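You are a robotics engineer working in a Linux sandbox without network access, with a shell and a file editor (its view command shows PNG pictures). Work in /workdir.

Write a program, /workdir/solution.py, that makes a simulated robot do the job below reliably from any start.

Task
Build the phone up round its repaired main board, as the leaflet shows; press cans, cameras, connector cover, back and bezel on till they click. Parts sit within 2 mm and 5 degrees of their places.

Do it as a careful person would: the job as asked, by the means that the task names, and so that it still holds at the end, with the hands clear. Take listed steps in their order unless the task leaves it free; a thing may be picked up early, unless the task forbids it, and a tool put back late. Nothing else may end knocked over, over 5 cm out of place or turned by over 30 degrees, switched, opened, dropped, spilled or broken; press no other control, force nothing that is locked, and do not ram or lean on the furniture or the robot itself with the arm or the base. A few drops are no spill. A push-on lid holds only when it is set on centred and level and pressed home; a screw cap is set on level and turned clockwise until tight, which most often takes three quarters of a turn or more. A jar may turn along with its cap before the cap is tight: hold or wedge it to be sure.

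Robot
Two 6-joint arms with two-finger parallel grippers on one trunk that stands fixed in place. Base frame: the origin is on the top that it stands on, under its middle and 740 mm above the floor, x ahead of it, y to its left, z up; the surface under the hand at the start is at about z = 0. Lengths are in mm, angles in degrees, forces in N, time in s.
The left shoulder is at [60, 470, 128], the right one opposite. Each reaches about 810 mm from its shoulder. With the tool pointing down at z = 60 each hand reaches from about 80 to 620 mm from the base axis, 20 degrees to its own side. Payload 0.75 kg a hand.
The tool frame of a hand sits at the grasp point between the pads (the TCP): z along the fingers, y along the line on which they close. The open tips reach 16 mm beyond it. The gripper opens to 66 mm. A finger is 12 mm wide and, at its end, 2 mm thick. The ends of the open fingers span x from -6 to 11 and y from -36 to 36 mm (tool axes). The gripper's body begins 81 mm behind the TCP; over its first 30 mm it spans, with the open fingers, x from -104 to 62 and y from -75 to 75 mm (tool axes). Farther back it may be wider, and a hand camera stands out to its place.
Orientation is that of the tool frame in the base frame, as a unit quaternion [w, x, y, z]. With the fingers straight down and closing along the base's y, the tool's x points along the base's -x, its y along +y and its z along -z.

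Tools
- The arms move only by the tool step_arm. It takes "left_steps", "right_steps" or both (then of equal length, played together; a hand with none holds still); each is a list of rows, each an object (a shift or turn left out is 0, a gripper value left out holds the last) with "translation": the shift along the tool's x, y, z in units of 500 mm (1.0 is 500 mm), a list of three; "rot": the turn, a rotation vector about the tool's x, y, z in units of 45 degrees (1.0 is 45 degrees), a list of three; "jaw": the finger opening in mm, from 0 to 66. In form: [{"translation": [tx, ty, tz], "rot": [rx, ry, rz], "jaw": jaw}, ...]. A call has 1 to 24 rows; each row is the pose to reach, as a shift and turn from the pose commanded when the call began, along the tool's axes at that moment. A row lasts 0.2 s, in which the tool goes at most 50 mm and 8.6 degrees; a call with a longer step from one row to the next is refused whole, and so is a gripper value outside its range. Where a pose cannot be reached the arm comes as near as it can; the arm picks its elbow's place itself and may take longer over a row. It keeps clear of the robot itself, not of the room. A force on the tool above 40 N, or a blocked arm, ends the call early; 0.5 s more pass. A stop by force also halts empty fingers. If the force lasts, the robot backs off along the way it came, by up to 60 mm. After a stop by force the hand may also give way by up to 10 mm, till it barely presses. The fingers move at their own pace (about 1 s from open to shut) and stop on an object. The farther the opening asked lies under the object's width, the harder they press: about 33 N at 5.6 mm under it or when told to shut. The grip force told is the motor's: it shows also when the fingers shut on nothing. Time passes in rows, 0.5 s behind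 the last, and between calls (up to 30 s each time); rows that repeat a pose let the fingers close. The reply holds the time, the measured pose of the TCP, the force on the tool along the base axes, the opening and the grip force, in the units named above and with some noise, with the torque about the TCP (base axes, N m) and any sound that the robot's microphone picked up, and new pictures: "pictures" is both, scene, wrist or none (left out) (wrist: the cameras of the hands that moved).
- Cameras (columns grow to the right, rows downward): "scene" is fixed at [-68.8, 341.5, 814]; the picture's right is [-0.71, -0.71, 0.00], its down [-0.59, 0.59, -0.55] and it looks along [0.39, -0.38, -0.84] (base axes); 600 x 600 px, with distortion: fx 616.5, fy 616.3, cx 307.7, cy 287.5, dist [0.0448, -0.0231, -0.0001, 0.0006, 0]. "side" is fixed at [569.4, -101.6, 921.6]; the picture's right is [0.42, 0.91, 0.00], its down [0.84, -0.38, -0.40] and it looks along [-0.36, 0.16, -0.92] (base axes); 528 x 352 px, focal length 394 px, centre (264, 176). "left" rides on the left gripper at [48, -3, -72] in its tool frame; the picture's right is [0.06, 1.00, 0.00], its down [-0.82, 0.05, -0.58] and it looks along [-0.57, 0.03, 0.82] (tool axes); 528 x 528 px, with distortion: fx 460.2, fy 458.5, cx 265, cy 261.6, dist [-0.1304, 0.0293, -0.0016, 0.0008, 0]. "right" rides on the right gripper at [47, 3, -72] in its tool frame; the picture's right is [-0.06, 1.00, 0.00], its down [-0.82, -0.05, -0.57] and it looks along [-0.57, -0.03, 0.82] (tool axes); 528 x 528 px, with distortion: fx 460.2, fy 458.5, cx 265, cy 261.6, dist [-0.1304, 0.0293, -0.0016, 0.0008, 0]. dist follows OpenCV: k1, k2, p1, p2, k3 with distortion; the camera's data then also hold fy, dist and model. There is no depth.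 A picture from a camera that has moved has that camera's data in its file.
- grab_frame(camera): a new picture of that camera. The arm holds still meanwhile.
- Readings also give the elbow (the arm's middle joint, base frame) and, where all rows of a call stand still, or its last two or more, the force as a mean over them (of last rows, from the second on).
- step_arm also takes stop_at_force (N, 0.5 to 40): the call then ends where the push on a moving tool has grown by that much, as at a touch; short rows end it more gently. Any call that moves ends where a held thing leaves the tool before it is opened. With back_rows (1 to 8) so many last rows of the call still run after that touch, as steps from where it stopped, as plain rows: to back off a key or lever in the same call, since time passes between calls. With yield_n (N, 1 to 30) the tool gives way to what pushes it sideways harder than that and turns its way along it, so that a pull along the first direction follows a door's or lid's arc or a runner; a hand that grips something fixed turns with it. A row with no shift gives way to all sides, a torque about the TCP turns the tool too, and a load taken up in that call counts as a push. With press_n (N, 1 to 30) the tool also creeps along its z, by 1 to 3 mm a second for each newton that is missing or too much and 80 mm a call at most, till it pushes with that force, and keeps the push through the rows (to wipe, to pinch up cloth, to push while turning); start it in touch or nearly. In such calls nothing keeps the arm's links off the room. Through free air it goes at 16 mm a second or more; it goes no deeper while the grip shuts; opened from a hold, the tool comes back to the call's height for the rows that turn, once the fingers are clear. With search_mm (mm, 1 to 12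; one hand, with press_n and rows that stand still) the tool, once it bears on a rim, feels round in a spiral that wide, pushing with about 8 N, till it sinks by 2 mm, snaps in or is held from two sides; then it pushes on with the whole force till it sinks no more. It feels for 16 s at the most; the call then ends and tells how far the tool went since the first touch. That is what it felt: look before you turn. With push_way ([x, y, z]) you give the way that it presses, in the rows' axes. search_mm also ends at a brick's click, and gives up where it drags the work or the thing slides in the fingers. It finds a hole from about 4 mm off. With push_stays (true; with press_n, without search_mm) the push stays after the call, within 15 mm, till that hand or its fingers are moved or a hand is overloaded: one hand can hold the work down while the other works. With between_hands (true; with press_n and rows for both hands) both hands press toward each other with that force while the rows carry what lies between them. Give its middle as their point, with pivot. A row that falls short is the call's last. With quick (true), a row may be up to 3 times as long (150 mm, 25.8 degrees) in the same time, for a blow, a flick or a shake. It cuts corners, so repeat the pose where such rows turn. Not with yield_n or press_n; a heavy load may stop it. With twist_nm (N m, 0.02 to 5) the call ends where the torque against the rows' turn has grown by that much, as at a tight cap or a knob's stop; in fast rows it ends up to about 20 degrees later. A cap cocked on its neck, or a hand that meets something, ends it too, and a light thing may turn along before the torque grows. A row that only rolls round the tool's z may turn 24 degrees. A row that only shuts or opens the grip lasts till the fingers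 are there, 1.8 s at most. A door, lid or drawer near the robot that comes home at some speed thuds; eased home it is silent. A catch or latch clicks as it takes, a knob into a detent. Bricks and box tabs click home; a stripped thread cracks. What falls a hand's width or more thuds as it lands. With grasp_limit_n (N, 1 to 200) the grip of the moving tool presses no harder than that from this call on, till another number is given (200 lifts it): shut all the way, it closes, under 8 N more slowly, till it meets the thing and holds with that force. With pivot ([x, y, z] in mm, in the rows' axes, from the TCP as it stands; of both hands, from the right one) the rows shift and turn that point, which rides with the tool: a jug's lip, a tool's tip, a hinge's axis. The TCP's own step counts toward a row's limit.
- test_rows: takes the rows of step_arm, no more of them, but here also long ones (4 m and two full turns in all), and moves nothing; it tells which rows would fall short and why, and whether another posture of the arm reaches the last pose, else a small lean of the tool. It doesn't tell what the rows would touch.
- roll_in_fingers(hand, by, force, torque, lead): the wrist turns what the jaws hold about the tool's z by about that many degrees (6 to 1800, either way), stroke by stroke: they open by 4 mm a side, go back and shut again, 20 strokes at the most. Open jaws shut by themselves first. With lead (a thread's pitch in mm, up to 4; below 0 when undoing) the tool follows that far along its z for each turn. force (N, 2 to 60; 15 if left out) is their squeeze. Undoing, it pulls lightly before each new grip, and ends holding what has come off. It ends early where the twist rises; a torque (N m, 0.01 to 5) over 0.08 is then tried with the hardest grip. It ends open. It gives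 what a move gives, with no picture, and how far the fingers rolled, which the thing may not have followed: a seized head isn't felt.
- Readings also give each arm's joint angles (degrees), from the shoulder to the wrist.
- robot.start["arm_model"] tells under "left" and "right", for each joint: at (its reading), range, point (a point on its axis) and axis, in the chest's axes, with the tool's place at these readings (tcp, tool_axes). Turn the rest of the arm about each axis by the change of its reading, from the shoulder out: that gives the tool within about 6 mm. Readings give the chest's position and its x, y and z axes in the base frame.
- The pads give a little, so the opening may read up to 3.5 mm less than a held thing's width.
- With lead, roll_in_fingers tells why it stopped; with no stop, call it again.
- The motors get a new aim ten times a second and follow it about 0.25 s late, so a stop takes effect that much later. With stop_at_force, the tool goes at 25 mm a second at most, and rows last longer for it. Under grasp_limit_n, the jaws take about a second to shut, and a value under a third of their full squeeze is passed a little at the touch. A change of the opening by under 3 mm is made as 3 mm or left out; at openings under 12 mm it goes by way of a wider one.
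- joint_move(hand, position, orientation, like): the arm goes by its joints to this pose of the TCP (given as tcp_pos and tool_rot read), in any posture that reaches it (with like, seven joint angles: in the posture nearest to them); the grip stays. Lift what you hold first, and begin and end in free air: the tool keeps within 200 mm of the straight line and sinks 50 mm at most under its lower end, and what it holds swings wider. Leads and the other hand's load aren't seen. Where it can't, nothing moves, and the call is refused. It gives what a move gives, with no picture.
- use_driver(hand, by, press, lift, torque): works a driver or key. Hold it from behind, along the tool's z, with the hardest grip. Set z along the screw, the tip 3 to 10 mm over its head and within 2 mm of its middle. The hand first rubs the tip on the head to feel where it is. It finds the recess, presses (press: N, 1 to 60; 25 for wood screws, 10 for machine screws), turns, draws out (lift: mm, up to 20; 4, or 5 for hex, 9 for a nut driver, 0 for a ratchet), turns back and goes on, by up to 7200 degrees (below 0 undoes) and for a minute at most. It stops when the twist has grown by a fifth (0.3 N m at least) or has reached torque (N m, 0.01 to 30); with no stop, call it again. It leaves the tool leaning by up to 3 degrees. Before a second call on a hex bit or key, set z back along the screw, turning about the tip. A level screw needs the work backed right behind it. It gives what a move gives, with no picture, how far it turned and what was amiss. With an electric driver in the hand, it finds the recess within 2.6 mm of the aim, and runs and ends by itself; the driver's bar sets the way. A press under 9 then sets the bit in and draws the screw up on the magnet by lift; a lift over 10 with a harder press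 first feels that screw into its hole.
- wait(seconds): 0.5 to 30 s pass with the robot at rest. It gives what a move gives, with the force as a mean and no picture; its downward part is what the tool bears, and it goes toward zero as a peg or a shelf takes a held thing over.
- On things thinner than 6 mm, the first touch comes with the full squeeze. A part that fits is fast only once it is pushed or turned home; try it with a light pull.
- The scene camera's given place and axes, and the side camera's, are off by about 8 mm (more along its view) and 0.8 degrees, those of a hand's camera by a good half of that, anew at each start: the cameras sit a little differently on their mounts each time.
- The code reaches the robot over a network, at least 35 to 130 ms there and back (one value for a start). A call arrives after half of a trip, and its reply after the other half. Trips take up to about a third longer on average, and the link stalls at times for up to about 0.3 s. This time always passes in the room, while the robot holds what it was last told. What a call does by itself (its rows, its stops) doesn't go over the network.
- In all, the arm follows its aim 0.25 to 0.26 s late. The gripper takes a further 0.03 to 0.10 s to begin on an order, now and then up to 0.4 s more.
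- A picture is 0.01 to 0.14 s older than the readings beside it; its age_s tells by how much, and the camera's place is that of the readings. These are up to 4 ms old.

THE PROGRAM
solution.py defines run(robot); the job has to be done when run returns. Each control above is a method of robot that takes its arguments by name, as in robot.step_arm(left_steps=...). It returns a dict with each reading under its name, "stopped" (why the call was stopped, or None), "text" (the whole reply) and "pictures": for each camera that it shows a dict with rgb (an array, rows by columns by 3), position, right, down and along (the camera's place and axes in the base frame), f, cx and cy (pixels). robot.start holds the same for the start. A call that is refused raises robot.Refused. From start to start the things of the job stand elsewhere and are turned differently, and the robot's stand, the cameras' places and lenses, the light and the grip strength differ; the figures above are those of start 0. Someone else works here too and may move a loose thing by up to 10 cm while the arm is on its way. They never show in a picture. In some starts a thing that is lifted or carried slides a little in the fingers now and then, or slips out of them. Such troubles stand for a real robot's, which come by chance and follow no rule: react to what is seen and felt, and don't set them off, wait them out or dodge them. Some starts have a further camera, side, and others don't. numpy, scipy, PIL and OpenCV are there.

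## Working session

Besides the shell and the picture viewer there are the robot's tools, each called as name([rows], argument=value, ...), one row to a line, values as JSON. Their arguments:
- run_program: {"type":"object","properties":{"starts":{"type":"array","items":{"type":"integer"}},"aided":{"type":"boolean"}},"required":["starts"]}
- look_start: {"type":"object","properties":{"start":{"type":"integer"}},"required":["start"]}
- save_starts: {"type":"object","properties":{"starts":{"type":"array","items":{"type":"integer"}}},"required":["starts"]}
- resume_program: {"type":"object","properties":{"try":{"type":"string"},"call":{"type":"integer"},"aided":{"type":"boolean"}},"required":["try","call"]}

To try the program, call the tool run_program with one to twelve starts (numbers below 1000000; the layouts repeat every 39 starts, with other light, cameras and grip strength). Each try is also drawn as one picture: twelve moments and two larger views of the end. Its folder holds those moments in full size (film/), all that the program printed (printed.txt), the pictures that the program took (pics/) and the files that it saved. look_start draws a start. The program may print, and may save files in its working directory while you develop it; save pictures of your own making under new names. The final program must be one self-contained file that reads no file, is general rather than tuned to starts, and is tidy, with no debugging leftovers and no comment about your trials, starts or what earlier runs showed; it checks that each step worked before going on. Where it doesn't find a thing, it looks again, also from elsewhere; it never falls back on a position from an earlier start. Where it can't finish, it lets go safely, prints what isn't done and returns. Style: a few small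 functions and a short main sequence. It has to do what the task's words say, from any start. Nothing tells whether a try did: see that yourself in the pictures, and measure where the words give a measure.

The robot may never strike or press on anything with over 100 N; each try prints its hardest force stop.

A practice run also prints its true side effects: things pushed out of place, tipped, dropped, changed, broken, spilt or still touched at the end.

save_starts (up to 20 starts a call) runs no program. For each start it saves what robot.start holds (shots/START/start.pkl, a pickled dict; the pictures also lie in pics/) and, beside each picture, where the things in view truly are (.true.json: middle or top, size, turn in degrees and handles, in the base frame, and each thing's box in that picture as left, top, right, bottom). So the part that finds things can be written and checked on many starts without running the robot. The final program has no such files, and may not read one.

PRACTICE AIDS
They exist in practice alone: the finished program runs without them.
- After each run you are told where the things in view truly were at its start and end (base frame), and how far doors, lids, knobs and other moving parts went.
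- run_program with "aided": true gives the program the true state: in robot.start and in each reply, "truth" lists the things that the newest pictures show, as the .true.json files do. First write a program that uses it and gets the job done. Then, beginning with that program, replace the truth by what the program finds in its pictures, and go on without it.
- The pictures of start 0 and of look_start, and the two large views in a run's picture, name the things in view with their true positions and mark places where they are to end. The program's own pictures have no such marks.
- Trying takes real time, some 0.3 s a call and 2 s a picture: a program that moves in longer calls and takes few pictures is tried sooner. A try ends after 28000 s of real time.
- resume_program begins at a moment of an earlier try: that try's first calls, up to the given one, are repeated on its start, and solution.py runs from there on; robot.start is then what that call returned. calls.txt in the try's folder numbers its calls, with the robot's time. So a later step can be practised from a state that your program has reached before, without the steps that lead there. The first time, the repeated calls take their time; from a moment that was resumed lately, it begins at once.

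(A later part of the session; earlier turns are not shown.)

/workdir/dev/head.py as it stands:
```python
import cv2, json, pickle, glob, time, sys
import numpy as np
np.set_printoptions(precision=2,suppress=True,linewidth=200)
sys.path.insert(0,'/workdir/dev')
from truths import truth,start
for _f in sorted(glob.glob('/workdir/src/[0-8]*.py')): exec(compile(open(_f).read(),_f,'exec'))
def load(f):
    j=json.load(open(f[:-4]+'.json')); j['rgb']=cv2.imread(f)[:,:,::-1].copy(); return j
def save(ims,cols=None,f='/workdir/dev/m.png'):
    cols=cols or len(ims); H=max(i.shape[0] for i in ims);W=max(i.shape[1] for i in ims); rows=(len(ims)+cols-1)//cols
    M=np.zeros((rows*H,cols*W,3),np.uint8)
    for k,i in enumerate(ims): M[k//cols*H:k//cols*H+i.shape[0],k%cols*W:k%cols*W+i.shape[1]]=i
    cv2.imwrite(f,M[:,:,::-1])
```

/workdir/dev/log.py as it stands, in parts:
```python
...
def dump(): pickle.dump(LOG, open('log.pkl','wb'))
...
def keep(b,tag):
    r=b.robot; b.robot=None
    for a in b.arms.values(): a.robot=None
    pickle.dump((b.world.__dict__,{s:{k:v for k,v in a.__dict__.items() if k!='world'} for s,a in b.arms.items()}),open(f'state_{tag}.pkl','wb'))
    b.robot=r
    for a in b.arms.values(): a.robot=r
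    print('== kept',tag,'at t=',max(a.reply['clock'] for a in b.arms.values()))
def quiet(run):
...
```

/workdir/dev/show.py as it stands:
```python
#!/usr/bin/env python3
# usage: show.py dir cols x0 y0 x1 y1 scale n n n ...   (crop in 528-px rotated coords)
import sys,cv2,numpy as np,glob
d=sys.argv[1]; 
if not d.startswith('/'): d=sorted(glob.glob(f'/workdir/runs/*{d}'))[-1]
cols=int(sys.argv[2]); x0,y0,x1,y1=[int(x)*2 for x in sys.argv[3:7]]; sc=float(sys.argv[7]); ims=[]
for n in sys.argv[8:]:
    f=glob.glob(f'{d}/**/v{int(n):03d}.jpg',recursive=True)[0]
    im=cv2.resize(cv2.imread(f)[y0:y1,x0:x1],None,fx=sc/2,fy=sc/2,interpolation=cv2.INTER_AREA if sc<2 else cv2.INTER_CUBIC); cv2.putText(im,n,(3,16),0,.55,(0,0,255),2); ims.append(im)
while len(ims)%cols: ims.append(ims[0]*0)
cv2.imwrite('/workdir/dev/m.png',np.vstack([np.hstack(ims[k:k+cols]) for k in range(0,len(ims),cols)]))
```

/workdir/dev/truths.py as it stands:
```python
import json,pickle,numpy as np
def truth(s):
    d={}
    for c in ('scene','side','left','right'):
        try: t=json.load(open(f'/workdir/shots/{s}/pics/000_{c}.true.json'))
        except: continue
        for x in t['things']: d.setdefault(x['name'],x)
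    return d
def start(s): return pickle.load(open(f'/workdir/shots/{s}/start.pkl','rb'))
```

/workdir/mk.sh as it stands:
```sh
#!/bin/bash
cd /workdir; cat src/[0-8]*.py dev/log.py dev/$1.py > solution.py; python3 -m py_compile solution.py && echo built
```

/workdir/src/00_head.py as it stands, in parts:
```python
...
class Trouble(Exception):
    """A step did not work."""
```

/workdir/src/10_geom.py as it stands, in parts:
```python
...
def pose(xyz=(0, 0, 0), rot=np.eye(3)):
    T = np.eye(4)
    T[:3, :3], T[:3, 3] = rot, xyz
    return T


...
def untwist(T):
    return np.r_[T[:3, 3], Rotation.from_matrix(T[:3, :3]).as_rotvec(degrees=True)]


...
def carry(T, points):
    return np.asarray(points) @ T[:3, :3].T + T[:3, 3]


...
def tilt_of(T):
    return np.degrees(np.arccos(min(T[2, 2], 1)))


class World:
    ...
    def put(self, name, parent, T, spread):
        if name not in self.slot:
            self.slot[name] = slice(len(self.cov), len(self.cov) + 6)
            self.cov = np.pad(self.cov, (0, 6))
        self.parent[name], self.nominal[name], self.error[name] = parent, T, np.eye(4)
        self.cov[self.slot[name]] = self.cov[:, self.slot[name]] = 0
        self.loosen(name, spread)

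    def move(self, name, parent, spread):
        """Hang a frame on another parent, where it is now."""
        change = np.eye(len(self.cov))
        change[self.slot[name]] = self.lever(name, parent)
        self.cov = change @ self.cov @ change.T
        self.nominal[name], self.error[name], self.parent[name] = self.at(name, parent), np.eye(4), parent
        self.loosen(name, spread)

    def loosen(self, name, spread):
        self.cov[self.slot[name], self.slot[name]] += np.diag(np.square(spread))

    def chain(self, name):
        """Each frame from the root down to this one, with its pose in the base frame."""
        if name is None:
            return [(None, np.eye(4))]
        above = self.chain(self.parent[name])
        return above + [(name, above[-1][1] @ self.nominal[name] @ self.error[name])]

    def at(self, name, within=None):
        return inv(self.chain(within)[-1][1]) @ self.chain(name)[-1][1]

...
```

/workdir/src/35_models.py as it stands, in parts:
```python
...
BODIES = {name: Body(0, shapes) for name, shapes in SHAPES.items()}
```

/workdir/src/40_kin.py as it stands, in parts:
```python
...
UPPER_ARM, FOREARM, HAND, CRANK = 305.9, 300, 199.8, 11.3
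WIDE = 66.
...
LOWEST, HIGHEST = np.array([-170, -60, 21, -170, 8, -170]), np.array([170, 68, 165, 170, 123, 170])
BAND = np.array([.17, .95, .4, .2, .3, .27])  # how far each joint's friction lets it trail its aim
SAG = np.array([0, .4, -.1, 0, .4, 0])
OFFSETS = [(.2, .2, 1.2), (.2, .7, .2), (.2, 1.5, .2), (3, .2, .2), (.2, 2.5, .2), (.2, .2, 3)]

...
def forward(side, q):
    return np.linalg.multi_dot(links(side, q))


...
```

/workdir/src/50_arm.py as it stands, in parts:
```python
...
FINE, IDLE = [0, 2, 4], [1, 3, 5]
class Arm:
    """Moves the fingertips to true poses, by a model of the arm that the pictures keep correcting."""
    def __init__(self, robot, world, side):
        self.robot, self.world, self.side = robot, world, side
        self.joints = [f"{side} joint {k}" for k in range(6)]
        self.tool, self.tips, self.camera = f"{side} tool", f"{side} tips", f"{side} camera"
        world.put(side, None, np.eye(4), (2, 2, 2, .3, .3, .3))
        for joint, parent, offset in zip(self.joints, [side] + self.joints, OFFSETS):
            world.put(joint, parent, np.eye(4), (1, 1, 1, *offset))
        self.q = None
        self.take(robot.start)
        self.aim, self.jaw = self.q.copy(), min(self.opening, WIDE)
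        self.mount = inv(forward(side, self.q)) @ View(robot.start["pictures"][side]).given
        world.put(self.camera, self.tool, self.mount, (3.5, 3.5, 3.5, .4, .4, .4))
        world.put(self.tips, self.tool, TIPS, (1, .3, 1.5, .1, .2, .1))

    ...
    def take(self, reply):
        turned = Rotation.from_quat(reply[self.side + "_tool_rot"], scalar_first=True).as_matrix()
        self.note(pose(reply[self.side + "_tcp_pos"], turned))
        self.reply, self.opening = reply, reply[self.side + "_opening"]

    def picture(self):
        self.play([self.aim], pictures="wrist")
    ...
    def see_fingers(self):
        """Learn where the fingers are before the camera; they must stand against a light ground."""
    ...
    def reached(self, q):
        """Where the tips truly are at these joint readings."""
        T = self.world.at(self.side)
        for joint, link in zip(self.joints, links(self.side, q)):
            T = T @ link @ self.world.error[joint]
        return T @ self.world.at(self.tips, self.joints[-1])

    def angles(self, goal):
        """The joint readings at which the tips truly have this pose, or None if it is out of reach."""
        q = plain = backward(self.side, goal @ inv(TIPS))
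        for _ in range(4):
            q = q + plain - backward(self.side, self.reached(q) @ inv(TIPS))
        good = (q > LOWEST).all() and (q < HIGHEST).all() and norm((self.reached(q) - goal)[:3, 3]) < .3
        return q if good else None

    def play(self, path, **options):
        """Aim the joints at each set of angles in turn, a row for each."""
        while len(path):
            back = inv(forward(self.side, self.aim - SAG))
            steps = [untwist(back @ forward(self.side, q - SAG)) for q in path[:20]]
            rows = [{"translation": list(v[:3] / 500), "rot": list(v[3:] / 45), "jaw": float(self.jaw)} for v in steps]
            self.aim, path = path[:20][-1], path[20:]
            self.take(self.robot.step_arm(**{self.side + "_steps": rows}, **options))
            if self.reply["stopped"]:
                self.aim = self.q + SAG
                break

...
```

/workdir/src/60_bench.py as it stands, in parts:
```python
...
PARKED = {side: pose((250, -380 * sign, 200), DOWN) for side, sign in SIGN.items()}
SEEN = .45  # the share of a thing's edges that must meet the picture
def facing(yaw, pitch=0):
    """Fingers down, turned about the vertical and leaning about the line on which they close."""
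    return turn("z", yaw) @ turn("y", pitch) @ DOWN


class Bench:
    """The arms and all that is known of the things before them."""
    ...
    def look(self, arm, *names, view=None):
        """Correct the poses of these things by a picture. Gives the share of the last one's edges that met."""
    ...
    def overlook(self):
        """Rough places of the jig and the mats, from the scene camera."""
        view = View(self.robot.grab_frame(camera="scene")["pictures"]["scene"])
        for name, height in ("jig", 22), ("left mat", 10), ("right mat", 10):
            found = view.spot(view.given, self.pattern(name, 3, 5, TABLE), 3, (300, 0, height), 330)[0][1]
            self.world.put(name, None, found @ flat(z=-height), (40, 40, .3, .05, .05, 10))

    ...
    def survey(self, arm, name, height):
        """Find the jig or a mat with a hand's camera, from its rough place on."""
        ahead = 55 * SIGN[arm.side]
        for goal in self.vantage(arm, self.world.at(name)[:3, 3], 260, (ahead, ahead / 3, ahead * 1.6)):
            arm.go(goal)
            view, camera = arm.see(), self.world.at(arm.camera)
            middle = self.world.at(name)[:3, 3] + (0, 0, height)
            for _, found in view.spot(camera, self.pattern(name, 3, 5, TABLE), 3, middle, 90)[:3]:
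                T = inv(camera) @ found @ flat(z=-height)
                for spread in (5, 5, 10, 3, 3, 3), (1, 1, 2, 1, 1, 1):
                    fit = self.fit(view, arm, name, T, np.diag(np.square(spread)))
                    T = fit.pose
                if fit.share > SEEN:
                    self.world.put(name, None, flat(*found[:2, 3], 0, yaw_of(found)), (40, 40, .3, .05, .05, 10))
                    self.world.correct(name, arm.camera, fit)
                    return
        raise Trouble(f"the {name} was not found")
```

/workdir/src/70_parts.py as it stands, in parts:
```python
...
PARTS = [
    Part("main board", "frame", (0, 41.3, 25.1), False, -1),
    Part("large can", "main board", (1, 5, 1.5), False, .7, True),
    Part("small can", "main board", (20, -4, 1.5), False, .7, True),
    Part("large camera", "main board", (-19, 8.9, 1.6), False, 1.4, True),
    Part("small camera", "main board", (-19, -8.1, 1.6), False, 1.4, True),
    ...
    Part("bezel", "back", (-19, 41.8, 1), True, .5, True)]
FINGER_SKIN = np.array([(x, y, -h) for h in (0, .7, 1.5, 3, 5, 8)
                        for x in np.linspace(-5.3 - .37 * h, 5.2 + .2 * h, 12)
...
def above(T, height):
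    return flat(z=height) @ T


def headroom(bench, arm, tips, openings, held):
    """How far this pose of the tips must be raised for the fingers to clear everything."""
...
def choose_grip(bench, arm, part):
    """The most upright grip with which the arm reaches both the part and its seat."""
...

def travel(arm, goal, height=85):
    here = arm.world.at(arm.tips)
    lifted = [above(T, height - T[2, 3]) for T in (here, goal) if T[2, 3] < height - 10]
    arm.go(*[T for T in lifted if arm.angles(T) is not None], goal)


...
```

run_program(starts=[1,3,7])

```text
start 1: the program ran to its end; ended at 146 s after 107 calls; force stops 0; side effects: none; picture: runs/019_start1/film.png
truly, at the start (base frame, mm): repaired main board middle [245.0, 223.0, 16.0], turned -103.0 degrees; phone earpiece middle [344.0, 116.0, 15.0], turned -103.0 degrees; coin motor middle [227.0, 145.0, 15.0], turned -103.0 degrees; loudspeaker box middle [416.0, 190.0, 16.0], turned -103.0 degrees; small charging board middle [401.0, 121.0, 15.0], turned -103.0 degrees; flat phone battery middle [242.0, -165.0, 15.0], turned -102.0 degrees; charging coil plate middle [320.0, -182.0, 13.0], turned -102.0 degrees; sim card carrier middle [406.0, -188.0, 15.0], turned -102.0 degrees; large shield can middle [310.0, 218.0, 14.0], turned -103.0 degrees; small shield can middle [300.0, 174.0, 14.0], turned -103.0 degrees; connector cover middle [290.0, 128.0, 14.0], turned -103.0 degrees; large camera middle [364.0, 206.0, 15.0], turned -103.0 degrees; small camera middle [354.0, 163.0, 15.0], turned -103.0 degrees; teal phone back middle [271.0, -269.0, 14.0], turned -102.0 degrees; camera bezel middle [396.0, -259.0, 14.0], turned -102.0 degrees; open phone frame middle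 [308.0, 0.0, 27.0], turned -90.0 degrees
truly, at the end (base frame, mm): repaired main board middle [245.0, 223.0, 16.0], turned -103.0 degrees; phone earpiece middle [344.0, 116.0, 15.0], turned -103.0 degrees; coin motor middle [227.0, 145.0, 15.0], turned -103.0 degrees; loudspeaker box middle [416.0, 190.0, 16.0], turned -103.0 degrees; small charging board middle [401.0, 121.0, 15.0], turned -103.0 degrees; flat phone battery middle [242.0, -165.0, 15.0], turned -102.0 degrees; charging coil plate middle [320.0, -182.0, 13.0], turned -102.0 degrees; sim card carrier middle [406.0, -188.0, 15.0], turned -102.0 degrees; large shield can middle [310.0, 218.0, 14.0], turned -103.0 degrees; small shield can middle [300.0, 174.0, 14.0], turned -103.0 degrees; connector cover middle [290.0, 128.0, 14.0], turned -103.0 degrees; large camera middle [364.0, 206.0, 15.0], turned -103.0 degrees; small camera middle [354.0, 163.0, 15.0], turned -103.0 degrees; teal phone back middle [271.0, -269.0, 14.0], turned -102.0 degrees; camera bezel middle [396.0, -259.0, 14.0], turned -102.0 degrees; black spacer middle [293.0, -477.0, 10.0], turned -90.0 degrees
left [ 57. -12. 126.  10.  58. -47.] sag [-0.12  0.74  0.35 -0.    0.1  -0.03] band [0.1  0.72 0.5  0.2  0.24 0.07] rep [0.37 0.24 0.25 0.52 0.2  0.68]
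left [ 47.  13.  95.   7.  62. -36.] sag [-0.    1.34  0.21  0.02  0.19  0.08] band [0.1  0.9  0.35 0.23 0.34 0.05] rep [0.14 0.16 0.13 0.22 0.09 0.25]
left [ 59.  47.  39.   6.  84. -31.] sag [-0.02  1.75  0.34  0.04  0.06 -0.13] band [0.17 1.1  0.17 0.08 0.26 0.16] rep [0.14 0.47 0.83 0.07 0.8  0.21]
left [ 56.  36.  61.  15.  64. -38.] sag [ 0.02  1.58  0.53 -0.18  0.04 -0.04] band [0.11 1.22 0.51 0.14 0.19 0.21] rep [0.01 0.08 0.18 0.15 0.19 0.23]
   after 0 [ 0.05  1.42  0.77 -0.18 -0.07 -0.03]
   after 1 [-0.    1.68  0.29 -0.05  0.09 -0.16]
right [ 45.   1. 111.  -0.  68. -45.] sag [ 0.05  0.88  0.41 -0.08 -0.03  0.12] band [0.21 0.9  0.37 0.03 0.35 0.24] rep [0.18 0.15 0.27 0.07 0.36 0.36]
right [ 59.  35.  60.  -0.  85. -31.] sag [-0.03  1.59  0.18 -0.13  0.15 -0.08] band [0.16 1.32 0.74 0.15 0.04 0.13] rep [0.03 0.07 0.23 0.11 0.4  0.13]

start 3: the program ran to its end; ended at 146 s after 107 calls; force stops 0; side effects: none; picture: runs/019_start3/film.png
truly, at the start (base frame, mm): repaired main board middle [154.0, 217.0, 16.0], turned -116.0 degrees; phone earpiece middle [225.0, 89.0, 15.0], turned -116.0 degrees; coin motor middle [119.0, 145.0, 15.0], turned -116.0 degrees; loudspeaker box middle [313.0, 144.0, 16.0], turned -116.0 degrees; small charging board middle [282.0, 81.0, 15.0], turned -116.0 degrees; flat phone battery middle [246.0, -191.0, 15.0], turned -106.0 degrees; charging coil plate middle [322.0, -214.0, 13.0], turned -106.0 degrees; sim card carrier middle [407.0, -226.0, 15.0], turned -106.0 degrees; large shield can middle [217.0, 197.0, 14.0], turned -116.0 degrees; small shield can middle [197.0, 157.0, 14.0], turned -116.0 degrees; connector cover middle [176.0, 114.0, 14.0], turned -116.0 degrees; large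 camera middle [266.0, 173.0, 15.0], turned -116.0 degrees; small camera middle [246.0, 132.0, 15.0], turned -116.0 degrees; teal phone back middle [267.0, -296.0, 14.0], turned -106.0 degrees; camera bezel middle [392.0, -296.0, 14.0], turned -106.0 degrees; open phone frame middle [308.0, -50.0, 27.0], turned -90.0 degrees
truly, at the end (base frame, mm): repaired main board middle [154.0, 217.0, 16.0], turned -116.0 degrees; phone earpiece middle [225.0, 89.0, 15.0], turned -116.0 degrees; coin motor middle [119.0, 145.0, 15.0], turned -116.0 degrees; loudspeaker box middle [313.0, 144.0, 16.0], turned -116.0 degrees; small charging board middle [282.0, 81.0, 15.0], turned -116.0 degrees; flat phone battery middle [246.0, -191.0, 15.0], turned -106.0 degrees; charging coil plate middle [322.0, -214.0, 13.0], turned -106.0 degrees; sim card carrier middle [407.0, -226.0, 15.0], turned -106.0 degrees; large shield can middle [217.0, 197.0, 14.0], turned -116.0 degrees; small shield can middle [197.0, 157.0, 14.0], turned -116.0 degrees; connector cover middle [176.0, 114.0, 14.0], turned -116.0 degrees; large camera middle [266.0, 173.0, 15.0], turned -116.0 degrees; small camera middle [246.0, 132.0, 15.0], turned -116.0 degrees; teal phone back middle [267.0, -296.0, 14.0], turned -106.0 degrees; camera bezel middle [392.0, -296.0, 14.0], turned -106.0 degrees; wide parts board middle [308.0, -262.0, 7.0], turned -106.0 degrees
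left [ 57. -12. 126.  10.  58. -47.] sag [-0.03  0.72  0.43 -0.07 -0.06 -0.17] band [0.18 0.76 0.29 0.16 0.26 0.14] rep [0.21 0.16 0.14 0.19 0.12 0.3 ]
left [ 47.  13.  95.   7.  62. -36.] sag [ 0.05  1.13  0.38 -0.09  0.06  0.02] band [0.11 0.95 0.21 0.18 0.36 0.03] rep [0.03 0.13 0.07 0.17 0.07 0.34]
left [ 59.  47.  39.   6.  84. -31.] sag [-0.01  1.79  0.24 -0.06  0.14  0.03] band [0.16 1.17 0.09 0.11 0.17 0.25] rep [0.13 0.14 0.18 0.2  0.25 0.19]
left [ 56.  36.  61.  15.  64. -38.] sag [-0.01  1.58  0.45 -0.17  0.16 -0.07] band [0.13 1.18 0.29 0.19 0.29 0.06] rep [0.13 0.16 0.16 0.19 0.24 0.15]
   after 0 [ 0.03  1.52  0.59 -0.12 -0.11 -0.15]
   after 1 [ 0.01  1.63  0.33 -0.21  0.16  0.08]
right [ 45.   1. 111.  -0.  68. -45.] sag [-0.05  0.99  0.28  0.07  0.1  -0.03] band [0.16 0.91 0.27 0.19 0.35 0.21] rep [0.09 0.22 0.19 0.13 0.2  0.21]
right [ 59.  35.  60.   0.  85. -31.] sag [-0.04  1.68  0.15  0.04  0.05 -0.06] band [0.12 1.18 0.05 0.08 0.47 0.05] rep [0.07 0.1  0.23 0.16 0.33 0.28]

start 7: the program ran to its end; ended at 150 s after 107 calls; force stops 0; side effects: none; picture: runs/019_start7/film.png
truly, at the start (base frame, mm): repaired main board middle [219.0, 160.0, 16.0], turned -95.0 degrees; phone earpiece middle [331.0, 68.0, 15.0], turned -95.0 degrees; loudspeaker box middle [393.0, 151.0, 16.0], turned -95.0 degrees; small charging board middle [388.0, 81.0, 15.0], turned -95.0 degrees; flat phone battery middle [216.0, -193.0, 15.0], turned -102.0 degrees; charging coil plate middle [295.0, -209.0, 13.0], turned -102.0 degrees; sim card carrier middle [380.0, -215.0, 15.0], turned -102.0 degrees; large shield can middle [284.0, 165.0, 14.0], turned -95.0 degrees; small shield can middle [281.0, 120.0, 14.0], turned -95.0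 degrees; connector cover middle [277.0, 72.0, 14.0], turned -95.0 degrees; large camera middle [339.0, 160.0, 15.0], turned -95.0 degrees; small camera middle [335.0, 115.0, 15.0], turned -95.0 degrees; teal phone back middle [246.0, -296.0, 14.0], turned -102.0 degrees; camera bezel middle [370.0, -287.0, 14.0], turned -102.0 degrees; open phone frame middle [358.0, -50.0, 27.0], turned -90.0 degrees; small parts board middle [300.0, 118.0, 7.0], turned -95.0 degrees
truly, at the end (base frame, mm): repaired main board middle [219.0, 160.0, 16.0], turned -95.0 degrees; phone earpiece middle [331.0, 68.0, 15.0], turned -95.0 degrees; coin motor middle [212.0, 80.0, 15.0], turned -95.0 degrees; loudspeaker box middle [393.0, 151.0, 16.0], turned -95.0 degrees; small charging board middle [388.0, 81.0, 15.0], turned -95.0 degrees; flat phone battery middle [216.0, -193.0, 15.0], turned -102.0 degrees; charging coil plate middle [295.0, -209.0, 13.0], turned -102.0 degrees; sim card carrier middle [380.0, -215.0, 15.0], turned -102.0 degrees; large shield can middle [284.0, 165.0, 14.0], turned -95.0 degrees; small shield can middle [281.0, 120.0, 14.0], turned -95.0 degrees; connector cover middle [277.0, 72.0, 14.0], turned -95.0 degrees; large camera middle [339.0, 160.0, 15.0], turned -95.0 degrees; small camera middle [335.0, 115.0, 15.0], turned -95.0 degrees; teal phone back middle [246.0, -296.0, 14.0], turned -102.0 degrees; camera bezel middle [370.0, -287.0, 14.0], turned -102.0 degrees; wide parts board middle [284.0, -258.0, 7.0], turned -102.0 degrees
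left [ 57. -12. 126.  10.  58. -47.] sag [-0.08  0.81  0.28 -0.06  0.14 -0.16] band [0.1  0.82 0.35 0.17 0.14 0.04] rep [0.24 0.1  0.11 0.24 0.09 0.39]
left [ 47.  13.  95.   7.  62. -36.] sag [ 0.01  1.27  0.28 -0.12  0.05  0.09] band [0.15 1.03 0.2  0.12 0.36 0.16] rep [0.12 0.07 0.12 0.07 0.25 0.13]
left [ 59.  47.  39.   6.  84. -31.] sag [-0.01  1.88  0.13 -0.08  0.18  0.1 ] band [0.11 1.2  0.   0.23 0.41 0.23] rep [0.19 0.06 0.29 0.46 0.19 0.47]
left [ 56.  36.  61.  15.  64. -38.] sag [-0.01  1.56  0.5  -0.04 -0.05 -0.02] band [0.11 1.31 0.31 0.13 0.2  0.11] rep [0.06 0.22 0.31 0.28 0.21 0.41]
   after 0 [ 0.1   1.63  0.4  -0.21  0.17  0.12]
   after 1 [ 0.07  1.58  0.45 -0.24 -0.19 -0.03]
right [ 45.   1. 111.  -0.  68. -45.] sag [-0.02  0.99  0.27 -0.15  0.09 -0.01] band [0.02 0.99 0.36 0.22 0.26 0.14] rep [0.16 0.11 0.21 0.18 0.15 0.36]
right [ 59.  35.  60.   0.  85. -31.] sag [-0.05  1.53  0.47 -0.06 -0.03 -0.06] band [0.08 1.3  0.36 0.09 0.09 0.09] rep [0.02 0.08 0.18 0.19 0.3  0.22]
```

```bash
cd /workdir; python3 - <<'E'
s=open('src/40_kin.py').read()
s=s.replace('''BAND = np.array([.17, .95, .4, .2, .3, .27])  # how far each joint's friction lets it trail its aim
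SAG = np.array([0, .4, -.1, 0, .4, 0])
''','')
s+='''
def sag(q):
    """How far the arm's weight bends each joint."""
    upper, fore = np.sin(np.radians([q[1] + CRANK, q[1] + q[2]]))
    return np.array([0, 1.13 * upper + .8 * fore, .33 * fore, 0, .08, 0])


def band(q):
    """How far each joint's friction lets it trail its aim."""
    return np.array([.14, .45 + .45 * sag(q)[1], .33, .17, .28, .16])


'''
open('src/40_kin.py','w').write(s)
s=open('src/50_arm.py').read()
a=s.index('    def play(')
s=s[:a]+'''    def order(self, aim):
        """The pose to command for the joints to rest at these angles."""
        return forward(self.side, aim - sag(aim))

    def swing(self, goal):
        """Go to a pose through free air; this also fixes the pose from which later rows count."""
        self.aim = self.must_reach(goal)
        self.ordered = self.order(self.aim)
        turned = Rotation.from_matrix(self.ordered[:3, :3]).as_quat(scalar_first=True)
        self.take(self.robot.joint_move(hand=self.side, position=list(self.ordered[:3, 3]), orientation=list(turned),
                                        like=list(np.insert(self.aim, 2, 0))))

    def play(self, path, **options):
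        """Aim the joints at each set of angles in turn, a row for each."""
        while len(path):
            steps = [untwist(inv(self.ordered) @ self.order(q)) for q in path[:20]]
            rows = [{"translation": list(v[:3] / 500), "rot": list(v[3:] / 45), "jaw": float(self.jaw)} for v in steps]
            self.aim, path = path[:20][-1], path[20:]
            self.ordered = self.order(self.aim)
            self.take(self.robot.step_arm(**{self.side + "_steps": rows}, **options))
            if self.reply["stopped"]:
                self.aim, self.ordered = self.q + sag(self.q), forward(self.side, self.q)
                break

    def line(self, start, end, pace):
        """Joint angles from start to end, in rows of at most pace mm."""
        way = np.linspace(start, end, 9)
        steps = np.array([untwist(inv(forward(self.side, a)) @ forward(self.side, b)) for a, b in zip(way, way[1:])])
        rows = 8 * max(norm(steps[:, :3], axis=1).max() / pace, norm(steps[:, 3:], axis=1).max() / 7.5)
        return list(np.linspace(start, end, int(rows) + 2)[1:])

    def must_reach(self, goal):
        q = self.angles(goal)
        if q is None:
            raise Trouble(f"the {self.side} hand cannot reach there")
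        return q

    def lead(self, way, gain=6):
        """How far beyond its goal each joint is aimed, to get there against its friction."""
        return np.clip(gain * way, -.9 * band(self.q), .9 * band(self.q))

    def go(self, goal, pace=10, **options):
        """Move the tips to a pose nearby; they come to rest within a millimetre or two of it."""
        q = self.must_reach(goal)
        beyond = q + self.lead(q - self.q)
        self.play(self.line(self.aim, beyond, pace) + [beyond, q], **options)

    def settle(self, goal, across=.25, height=.4, spin=.4):
        """Ease the tips on to a pose close by. Keeping the commanded orientation keeps the wrist quiet."""
        def near(slack):
            miss = gap(self.world.at(self.tips), goal)
            return norm(miss[:2]) < across * slack and abs(miss[2]) < height * slack

        for _ in range(6):
            miss = gap(self.world.at(self.tips), goal)
            if norm(miss[:3]) < 2.5 and abs(miss[5]) < spin:
                break
            self.go(goal, 5)
        here, rest, moved = self.world.at(self.tips), self.aim, False
        lever = np.stack([gap(here, self.reached(self.q + e / 100)) * 100 for e in np.eye(6)], 1)
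        even = np.eye(6)[:, FINE]
        even[IDLE] = -solve((lever[3:] @ (np.eye(6) - sag_slope(self.q)))[:, IDLE],
                            (lever[3:] @ (np.eye(6) - sag_slope(self.q)))[:, FINE])
        for k in range(20):
            if near(1 + max(k - 8, 0) / 6):
                break
            miss = gap(self.world.at(self.tips), goal)[:3]
            miss[2] -= np.clip(miss[2], -height / 2, height / 2)
            need = np.zeros(6)
            need[FINE] = solve(lever[:3, FINE], miss)
            rest = rest + even @ (GAIN[1] * need[FINE])
            self.play([rest + even @ self.lead(need, GAIN[0])[FINE]] * 2)
        self.aim = rest
        return near(2)

    def grip(self, jaw, rows=3, **options):
        self.jaw = min(jaw, WIDE)
        self.play([self.aim] * rows, **options)


GAIN = [3, .4]


def sag_slope(q):
    return np.stack([sag(q + e) - sag(q) for e in np.eye(6)], 1)


def gap(here, there):
    """The shift and the turn from one pose to another, in the base's axes."""
    return np.r_[(there - here)[:3, 3], untwist(there @ inv(here))[3:]]

'''
s=s.replace('''        self.aim, self.jaw = self.q.copy(), min(self.opening, WIDE)
''','''        self.aim, self.ordered, self.jaw = self.q, self.order(self.q), min(self.opening, WIDE)
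''')
open('src/50_arm.py','w').write(s)
s=open('src/60_bench.py').read()
s=s.replace("            arm.go(goal)\n","            arm.swing(goal)\n")
open('src/60_bench.py','w').write(s)
E
cat > dev/e13.py <<'E'
@quiet
def run(robot):
    b=Bench(robot); world=b.world; A=b.arms['left']; rng=np.random.default_rng(int(robot.start['left_tcp_pos'][0]))
    for a in b.arms.values(): a.swing(PARKED[a.side])
    R=[]
    for rep in range(5):
      for place,c0,yaw in (('mat',(280,170,70),-90),('phone',(340,-50,70),-90)):
        for g in ((2,.25),(3,.5),(6,.5),(2,.7)):
            GAIN[:]=g; c=c0+np.r_[rng.uniform(-40,40,2),0]
            for p in range(-8,-33,-4):
                T=pose(c,facing(yaw,p)); q=A.angles(above(T,35))
                if q is not None and q[2]>40: break
            A.swing(above(T,30)); m0=gap(world.at(A.tips),above(T,30)); A.go(above(T,8)); m1=gap(world.at(A.tips),above(T,8)); A.go(T,5); m2=gap(world.at(A.tips),T)
            t=A.reply['clock']; A.settle(T); t=A.reply['clock']-t; m3=gap(world.at(A.tips),T); A.play([A.aim]); m4=gap(world.at(A.tips),T); A.play([A.aim]*3); m5=gap(world.at(A.tips),T)
            R.append((place,g,t,np.array([m0,m1,m2,m3,m4,m5])))
    pickle.dump(R,open('R.pkl','wb'))
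E
./mk.sh e13
```

```text
built
```

run_program(starts=[1,2])

```text
start 1: the program ran to its end; ended at 585 s after 529 calls; force stops 0; side effects: none; picture: runs/020_start1/film.png
truly, at the start (base frame, mm): repaired main board middle [245.0, 223.0, 16.0], turned -103.0 degrees; phone earpiece middle [344.0, 116.0, 15.0], turned -103.0 degrees; coin motor middle [227.0, 145.0, 15.0], turned -103.0 degrees; loudspeaker box middle [416.0, 190.0, 16.0], turned -103.0 degrees; small charging board middle [401.0, 121.0, 15.0], turned -103.0 degrees; flat phone battery middle [242.0, -165.0, 15.0], turned -102.0 degrees; charging coil plate middle [320.0, -182.0, 13.0], turned -102.0 degrees; sim card carrier middle [406.0, -188.0, 15.0], turned -102.0 degrees; large shield can middle [310.0, 218.0, 14.0], turned -103.0 degrees; small shield can middle [300.0, 174.0, 14.0], turned -103.0 degrees; connector cover middle [290.0, 128.0, 14.0], turned -103.0 degrees; large camera middle [364.0, 206.0, 15.0], turned -103.0 degrees; small camera middle [354.0, 163.0, 15.0], turned -103.0 degrees; teal phone back middle [271.0, -269.0, 14.0], turned -102.0 degrees; camera bezel middle [396.0, -259.0, 14.0], turned -102.0 degrees; open phone frame middle [308.0, 0.0, 27.0], turned -90.0 degrees
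truly, at the end (base frame, mm): repaired main board middle [245.0, 223.0, 16.0], turned -103.0 degrees; phone earpiece middle [344.0, 116.0, 15.0], turned -103.0 degrees; coin motor middle [227.0, 145.0, 15.0], turned -103.0 degrees; loudspeaker box middle [416.0, 190.0, 16.0], turned -103.0 degrees; small charging board middle [401.0, 121.0, 15.0], turned -103.0 degrees; flat phone battery middle [242.0, -165.0, 15.0], turned -102.0 degrees; charging coil plate middle [320.0, -182.0, 13.0], turned -102.0 degrees; sim card carrier middle [406.0, -188.0, 15.0], turned -102.0 degrees; large shield can middle [310.0, 218.0, 14.0], turned -103.0 degrees; small shield can middle [300.0, 174.0, 14.0], turned -103.0 degrees; connector cover middle [290.0, 128.0, 14.0], turned -103.0 degrees; large camera middle [364.0, 206.0, 15.0], turned -103.0 degrees; small camera middle [354.0, 163.0, 15.0], turned -103.0 degrees; teal phone back middle [271.0, -269.0, 14.0], turned -102.0 degrees; camera bezel middle [396.0, -259.0, 14.0], turned -102.0 degrees; open phone frame middle [308.0, 0.0, 27.0], turned -90.0 degrees

start 2: the program ran to its end; ended at 592 s after 502 calls; force stops 0; side effects: none; picture: runs/020_start2/film.png
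truly, at the start (base frame, mm): repaired main board middle [119.0, 145.0, 16.0], turned -68.0 degrees; phone earpiece middle [262.0, 113.0, 15.0], turned -68.0 degrees; coin motor middle [149.0, 71.0, 15.0], turned -68.0 degrees; loudspeaker box middle [280.0, 215.0, 16.0], turned -68.0 degrees; small charging board middle [306.0, 150.0, 15.0], turned -68.0 degrees; flat phone battery middle [258.0, -213.0, 15.0], turned -105.0 degrees; charging coil plate middle [335.0, -234.0, 13.0], turned -105.0 degrees; sim card carrier middle [420.0, -245.0, 15.0], turned -105.0 degrees; large shield can middle [176.0, 179.0, 14.0], turned -68.0 degrees; small shield can middle [193.0, 137.0, 14.0], turned -68.0 degrees; connector cover middle [211.0, 93.0, 14.0], turned -68.0 degrees; large camera middle [227.0, 199.0, 15.0], turned -68.0 degrees; small camera middle [244.0, 158.0, 15.0], turned -68.0 degrees; teal phone back middle [281.0, -318.0, 14.0], turned -105.0 degrees; camera bezel middle [406.0, -315.0, 14.0], turned -105.0 degrees; open phone frame middle [308.0, -50.0, 27.0], turned -90.0 degrees
truly, at the end (base frame, mm): repaired main board middle [119.0, 145.0, 16.0], turned -68.0 degrees; phone earpiece middle [262.0, 113.0, 15.0], turned -68.0 degrees; coin motor middle [149.0, 71.0, 15.0], turned -68.0 degrees; loudspeaker box middle [280.0, 215.0, 16.0], turned -68.0 degrees; small charging board middle [306.0, 150.0, 15.0], turned -68.0 degrees; flat phone battery middle [258.0, -213.0, 15.0], turned -105.0 degrees; charging coil plate middle [335.0, -234.0, 13.0], turned -105.0 degrees; sim card carrier middle [420.0, -245.0, 15.0], turned -105.0 degrees; large shield can middle [176.0, 179.0, 14.0], turned -68.0 degrees; small shield can middle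 [193.0, 137.0, 14.0], turned -68.0 degrees; connector cover middle [211.0, 93.0, 14.0], turned -68.0 degrees; large camera middle [227.0, 199.0, 15.0], turned -68.0 degrees; small camera middle [244.0, 158.0, 15.0], turned -68.0 degrees; teal phone back middle [281.0, -318.0, 14.0], turned -105.0 degrees; camera bezel middle [406.0, -315.0, 14.0], turned -105.0 degrees; open phone frame middle [308.0, -50.0, 27.0], turned -90.0 degrees
```

```bash
cd /workdir; cat > dev/t.py <<'E'
import pickle,numpy as np,glob
np.set_printoptions(precision=2,suppress=True,linewidth=200)
R=sum([pickle.load(open(f,'rb')) for f in glob.glob('runs/020_*/R.pkl')],[])
for place in ('mat','phone'):
    M=np.array([r[3] for r in R if r[0]==place]); print(place,'mean\n',M.mean(0)[:3],'\n sd\n',M.std(0)[:3],'max z',M[:,:3,2].max(0))
    for g in sorted({r[1] for r in R}):
        S=[r for r in R if r[0]==place and r[1]==g]; M=np.array([r[3] for r in S])
        print(g,'t',np.array([r[2] for r in S]).round(),'lat',np.sqrt((M[:,3:,:2]**2).sum(2).mean(0)),'z',np.sqrt((M[:,3:,2]**2).mean(0)),'rot',np.sqrt((M[:,5,3:]**2).mean(0)))
E
python3 dev/t.py
```

```text
mat mean
 [[-0.23  0.13  2.82 -0.23 -0.13 -0.02]
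 [-0.52  0.63 -1.89  0.26  0.25  0.01]
 [-0.55  0.57 -1.63  0.21  0.23  0.01]] 
 sd
 [[1.77 2.2  4.05 0.46 0.35 0.17]
 [0.42 0.49 0.53 0.11 0.1  0.13]
 [0.46 0.64 0.55 0.11 0.1  0.12]] max z [ 9.44 -0.85 -0.25]
(2, 0.25) t [11.  7.  6. 11. 15. 11.  6.  6. 10.  9.] lat [0.26 0.23 0.27] z [0.36 0.36 0.4 ] rot [0.19 0.27 0.08]
(2, 0.7) t [13. 12.  2.  7.  8.  2.  4.  6.  3.  3.] lat [0.25 0.25 0.26] z [0.26 0.25 0.23] rot [0.26 0.3  0.16]
(3, 0.5) t [ 8.  5.  2.  2.  6. 10. 10.  9.  4.  5.] lat [0.15 0.17 0.22] z [0.25 0.22 0.22] rot [0.21 0.28 0.11]
(6, 0.5) t [ 8.  3.  3.  2.  6.  5. 11.  7.  2.  9.] lat [0.19 0.27 0.27] z [0.24 0.27 0.31] rot [0.21 0.22 0.08]
phone mean
 [[-0.25 -0.8  -1.51  0.1   0.12 -0.  ]
 [-0.16  0.07 -1.45  0.12  0.13  0.01]
 [-0.24  0.11 -2.15  0.2   0.15 -0.01]] 
 sd
 [[ 1.29  1.39 10.35  0.76  0.53  0.16]
 [ 0.68  0.74  2.67  0.22  0.16  0.12]
 [ 0.45  0.63  1.79  0.19  0.13  0.12]] max z [14.86  4.35  2.05]
(2, 0.25) t [ 8. 10. 10. 12.  7. 14. 11. 12. 12. 18.] lat [0.21 0.26 0.3 ] z [0.38 0.86 0.95] rot [0.27 0.15 0.12]
(2, 0.7) t [ 8. 11.  8.  9.  6.  2.  3.  2.  6. 10.] lat [0.22 0.27 0.28] z [0.22 0.25 0.31] rot [0.18 0.15 0.1 ]
(3, 0.5) t [11.  8. 11.  8.  9.  2.  6. 12. 18.  6.] lat [0.16 0.15 0.2 ] z [0.28 0.32 0.42] rot [0.2  0.14 0.1 ]
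(6, 0.5) t [10. 15.  6. 10. 10. 16. 12. 10.  9.  2.] lat [0.24 0.22 0.27] z [0.28 0.31 0.42] rot [0.15 0.19 0.14]
```

```bash
cd /workdir; dev/show.py 018_start1 3 40 130 500 528 1.15 9 12 14 15 22 25
```

```text
(no output)
```

View /workdir/dev/m.png

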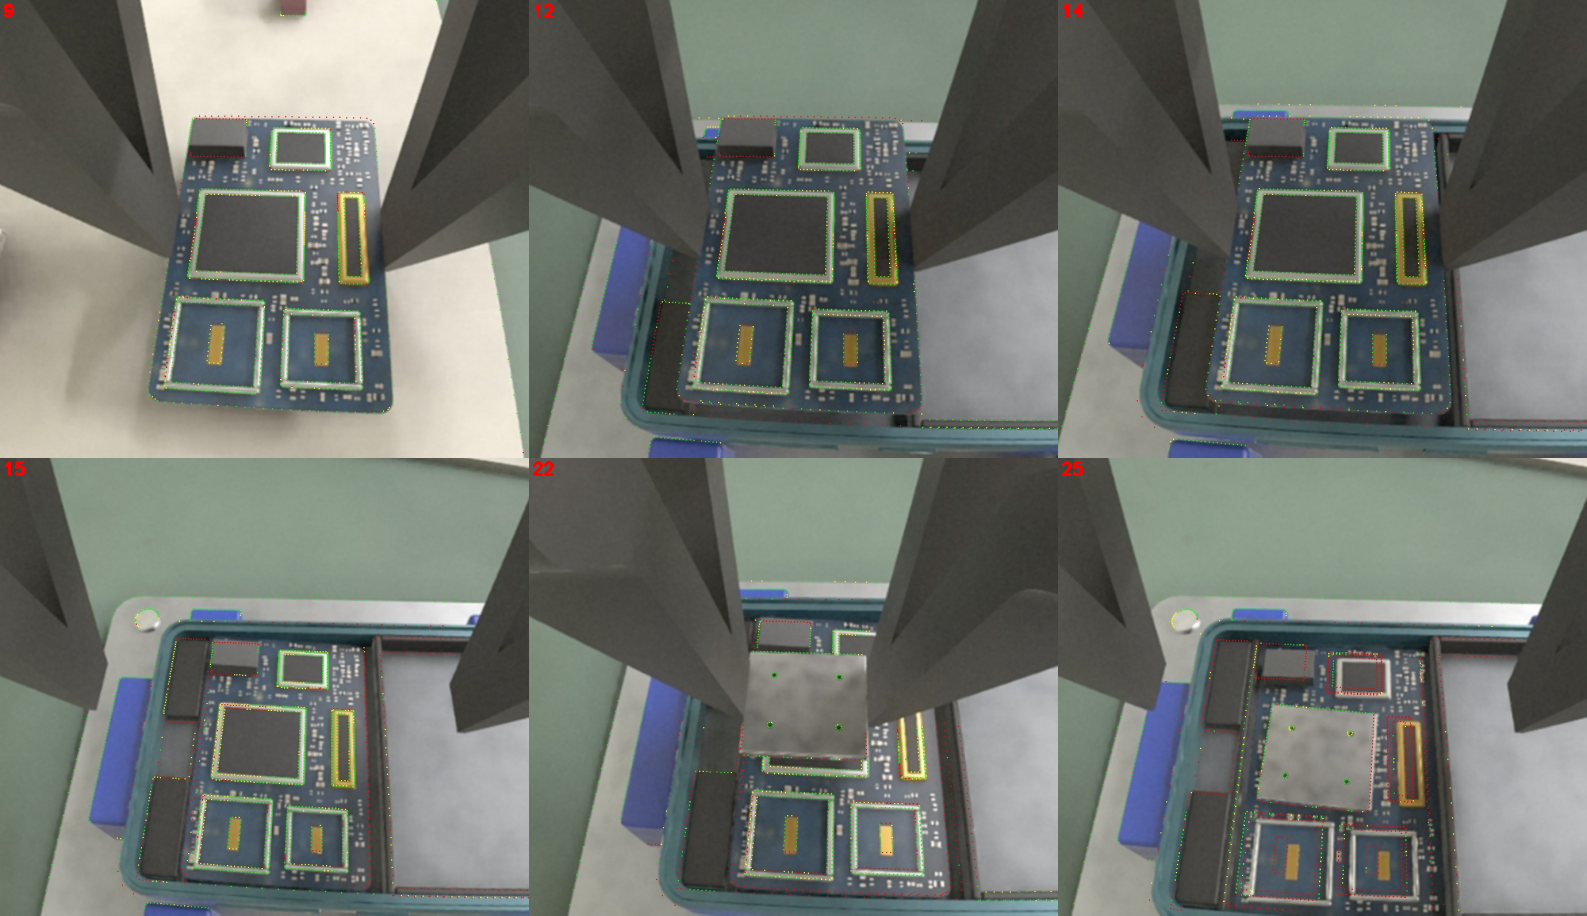

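```bash
cd /workdir
cat > dev/t.py <<'E'
exec(open('/workdir/dev/head.py').read())
T=[]
for f in glob.glob('runs/011_*/log.pkl')+glob.glob('runs/012_*/log.pkl'):
  for l in pickle.load(open(f,'rb')):
    r=l['r']; s=l['side']
    q=np.array(r[s+'_joint angles'])[[0,1,3,4,5,6]]; P=forward(s,q)
    J=np.stack([gap(P,forward(s,q+e/100))*100 for e in np.eye(6)],1)
    T.append(np.r_[J[:3].T@np.array(r[s+'_force'])*1e-3*57.3+J[3:].T@np.array(r[s+'_moment']),q])
T=np.array(T); print(len(T))
for j in range(6): print(j,np.percentile(T[:,j],[2,10,25,50,75,90,98]))
E
python3 dev/t.py
```

```text
507
0 [-1.14 -0.62 -0.34 -0.08  0.26  0.56  1.36]
1 [-2.45 -2.02 -0.92  0.2   1.77  2.97  3.63]
2 [-6.51 -4.96 -2.69 -0.59  2.5   5.4   6.93]
3 [-0.51 -0.3  -0.15 -0.    0.13  0.25  0.47]
4 [-4.83 -3.11 -1.58 -0.33  0.59  3.15  5.4 ]
5 [-0.09 -0.06 -0.03  0.    0.03  0.06  0.09]
```

```bash
cd /workdir; python3 - <<'E'
s=open('src/50_arm.py').read()
s=s.replace("GAIN = [3, .4]\n\n\n","").replace("GAIN[1]",".6").replace("GAIN[0]","3")
s=s.replace('''    def grip(''','''    def push(self, force):
        """Bend the joints so that the tips, which touch something, push on it with this force."""
        torque = force @ self.lever()[:3] / 1000 * np.degrees(1)
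        bend = np.degrees(torque / STIFFNESS)
        self.play(self.line(self.aim, self.q + bend + self.lead(bend, 1), 3) + [self.q + bend + self.lead(bend, 1)])

    def lever(self):
        """How a degree of each joint moves the tips."""
        here = self.reached(self.q)
        return np.stack([gap(here, self.reached(self.q + e / 100)) * 100 for e in np.eye(6)], 1)

    def grip(''')
s=s.replace('''        here, rest, moved = self.world.at(self.tips), self.aim, False
        lever = np.stack([gap(here, self.reached(self.q + e / 100)) * 100 for e in np.eye(6)], 1)
        even = np.eye(6)[:, FINE]
        even[IDLE] = -solve((lever[3:] @ (np.eye(6) - sag_slope(self.q)))[:, IDLE],
                            (lever[3:] @ (np.eye(6) - sag_slope(self.q)))[:, FINE])
''','''        rest, lever, even = self.aim, self.lever(), np.eye(6)[:, FINE]
        turns = lever[3:] @ (np.eye(6) - sag_slope(self.q))
        even[IDLE] = -solve(turns[:, IDLE], turns[:, FINE])
''')
s=s.replace('''        self.reply, self.opening = reply, reply[self.side + "_opening"]
''','''        self.reply, self.opening = reply, reply[self.side + "_opening"]
        self.clicks += "click" in reply.get("text", "")
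''').replace("        self.q = None\n","        self.q, self.clicks = None, 0\n")
open('src/50_arm.py','w').write(s)
s=open('src/40_kin.py').read()
s=s.replace("OFFSETS =","STIFFNESS = np.array([250, 265, 227, 60, 40, 25])  # N m a radian\nOFFSETS =")
open('src/40_kin.py','w').write(s)
s=open('src/70_parts.py').read()
a=s.index('def travel(')
s=s[:a]+'''def travel(arm, goal):
    """Up, across and down to a pose."""
    here = arm.world.at(arm.tips)
    if here[2, 3] < CRUISE - 15:
        arm.go(above(here, CRUISE - 10 - here[2, 3]), 20)
    arm.swing(above(goal, max(CRUISE - goal[2, 3], 0)))
    arm.go(goal, 20)


def pick(bench, arm, part):
    world, mat = bench.world, arm.side + " mat"
    grip = choose_grip(bench, arm, part)
    arm.jaw = min(part.width + 9, WIDE)
    travel(arm, above(world.at(part.name) @ grip, 30))
    world.loosen(part.name, (1.5, 1.5, 0, 0, 0, 2.5))
    if not bench.look(arm, mat, part.name) > SEEN:
        raise Trouble(f"the {part.name} is not where it was")
    arm.go(above(world.at(part.name) @ grip, 7))
    bench.look(arm, mat, part.name)
    arm.settle(world.at(part.name) @ grip, .6, .4, 1)
    bench.look(arm, mat, part.name)
    arm.settle(world.at(part.name) @ grip, .4, .25, 1)
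    arm.grip(0, 6, grasp_limit_n=10)
    world.loosen(part.name, (.6, .6, .05, .3, .3, 1.5))
    bench.look(arm, mat, part.name)
    world.move(part.name, arm.tips, (.1, .1, .1, .5, .5, .3))
    arm.go(above(world.at(arm.tips), 30), 8)
    bench.look(arm, mat, part.name)


def place(bench, arm, part):
    world = bench.world
    sights = [name for name, _ in world.chain(part.host)[1:]] + [part.name]

    def goal(height=0):
        return above(world.at(part.host) @ pose(part.seat) @ world.at(arm.tips, part.name), height)
    loose = part.width + 1.5
    drop = max(headroom(bench, arm, goal(), (part.width, loose), part.name) + .4, 1.2)
    travel(arm, goal(drop + 28))
    for name in sights[1:-1]:
        world.loosen(name, (.2, .2, 0, 0, 0, .2))
    bench.look(arm, *sights)
    arm.go(goal(drop + 8))
    bench.look(arm, *sights)
    arm.settle(goal(drop + 1), .6, 1)
    bench.look(arm, *sights)
    arm.settle(goal(drop))
    bench.look(arm, *sights)
    arm.settle(goal(drop))
    print(part.name, "drop %.1f" % drop, "miss", gap(world.at(arm.tips), goal(drop)), end=" ")
    arm.grip(loose)
    world.put(part.name, part.host, pose(part.seat), (.7, .7, .5, 1.5, 1.5, 2))
    arm.go(above(world.at(arm.tips), 25), 8)
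    arm.grip(WIDE)
    for name in sights[1:-1]:
        world.loosen(name, (.2, .2, 0, 0, 0, .2))
    print("share %.2f" % bench.look(arm, *sights), end=" ")
    print("sits", untwist(inv(pose(part.seat)) @ world.at(part.name, part.host)))


def press(bench, arm, part):
    world = bench.world
    rot = world.at(arm.tips)[:3, :3]
    corner = rot[:, 0] * (-5 if rot[2, 0] > 0 else 5) * min(abs(rot[2, 0]) * 20, 1)
    top = carry(world.at(part.name), (0, 0, BODIES[part.name].tops.max()))
    touch, heard = pose(top - corner, rot), arm.clicks
    arm.jaw = 0
    arm.go(above(touch, 7))
    arm.settle(above(touch, 1), .5, .6, 2)
    arm.go(above(touch, -1))
    for force in 6, 12, 18, 24, 30:
        arm.push(np.array([0, 0, -force]))
        print("   push", force, gap(touch, world.at(arm.tips))[:3], arm.reply[arm.side + "_force"])
        if arm.clicks > heard or arm.reply["stopped"]:
            break
    arm.push(np.zeros(3))
    arm.go(above(touch, 25), 8)
    arm.grip(WIDE)
    sights = [name for name, _ in world.chain(part.name)[1:]]
    for name in sights[1:]:
        world.loosen(name, (.3, .3, .3 * (name == part.name), 0, 0, .5))
    print("   pressed: share %.2f" % bench.look(arm, *sights), untwist(inv(pose(part.seat)) @ world.at(part.name, part.host)))

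'''
s=s.replace("FINGER_SKIN =","CRUISE = 75\nFINGER_SKIN =")
open('src/70_parts.py','w').write(s)
E
cat > dev/e14.py <<'E'
@quiet
def run(robot):
    b=Bench(robot); world=b.world; A=b.arms['left']; B=b.arms['right']
    for a in b.arms.values(): a.swing(PARKED[a.side])
    b.overlook()
    b.survey(A,'left mat',10)
    A.see_fingers(); A.grip(30); A.see_fingers(); A.jaw=66
    b.survey(A,'jig',22)
    b.look(A,'jig','frame')
    for part in PARTS[:10]:
        keep(b,part.name)
        try:
            pick(b,A,part); print(part.name,'held',A.opening,A.reply['left_gripper_force'],untwist(world.at(A.tips,part.name))[:3],'tilt %.0f'%(180-tilt_of(world.at(A.tips))))
            place(b,A,part)
            if part.clicks: press(b,A,part)
        except Trouble as e: print('TROUBLE',e)
E
./mk.sh e14
```

```text
built
```

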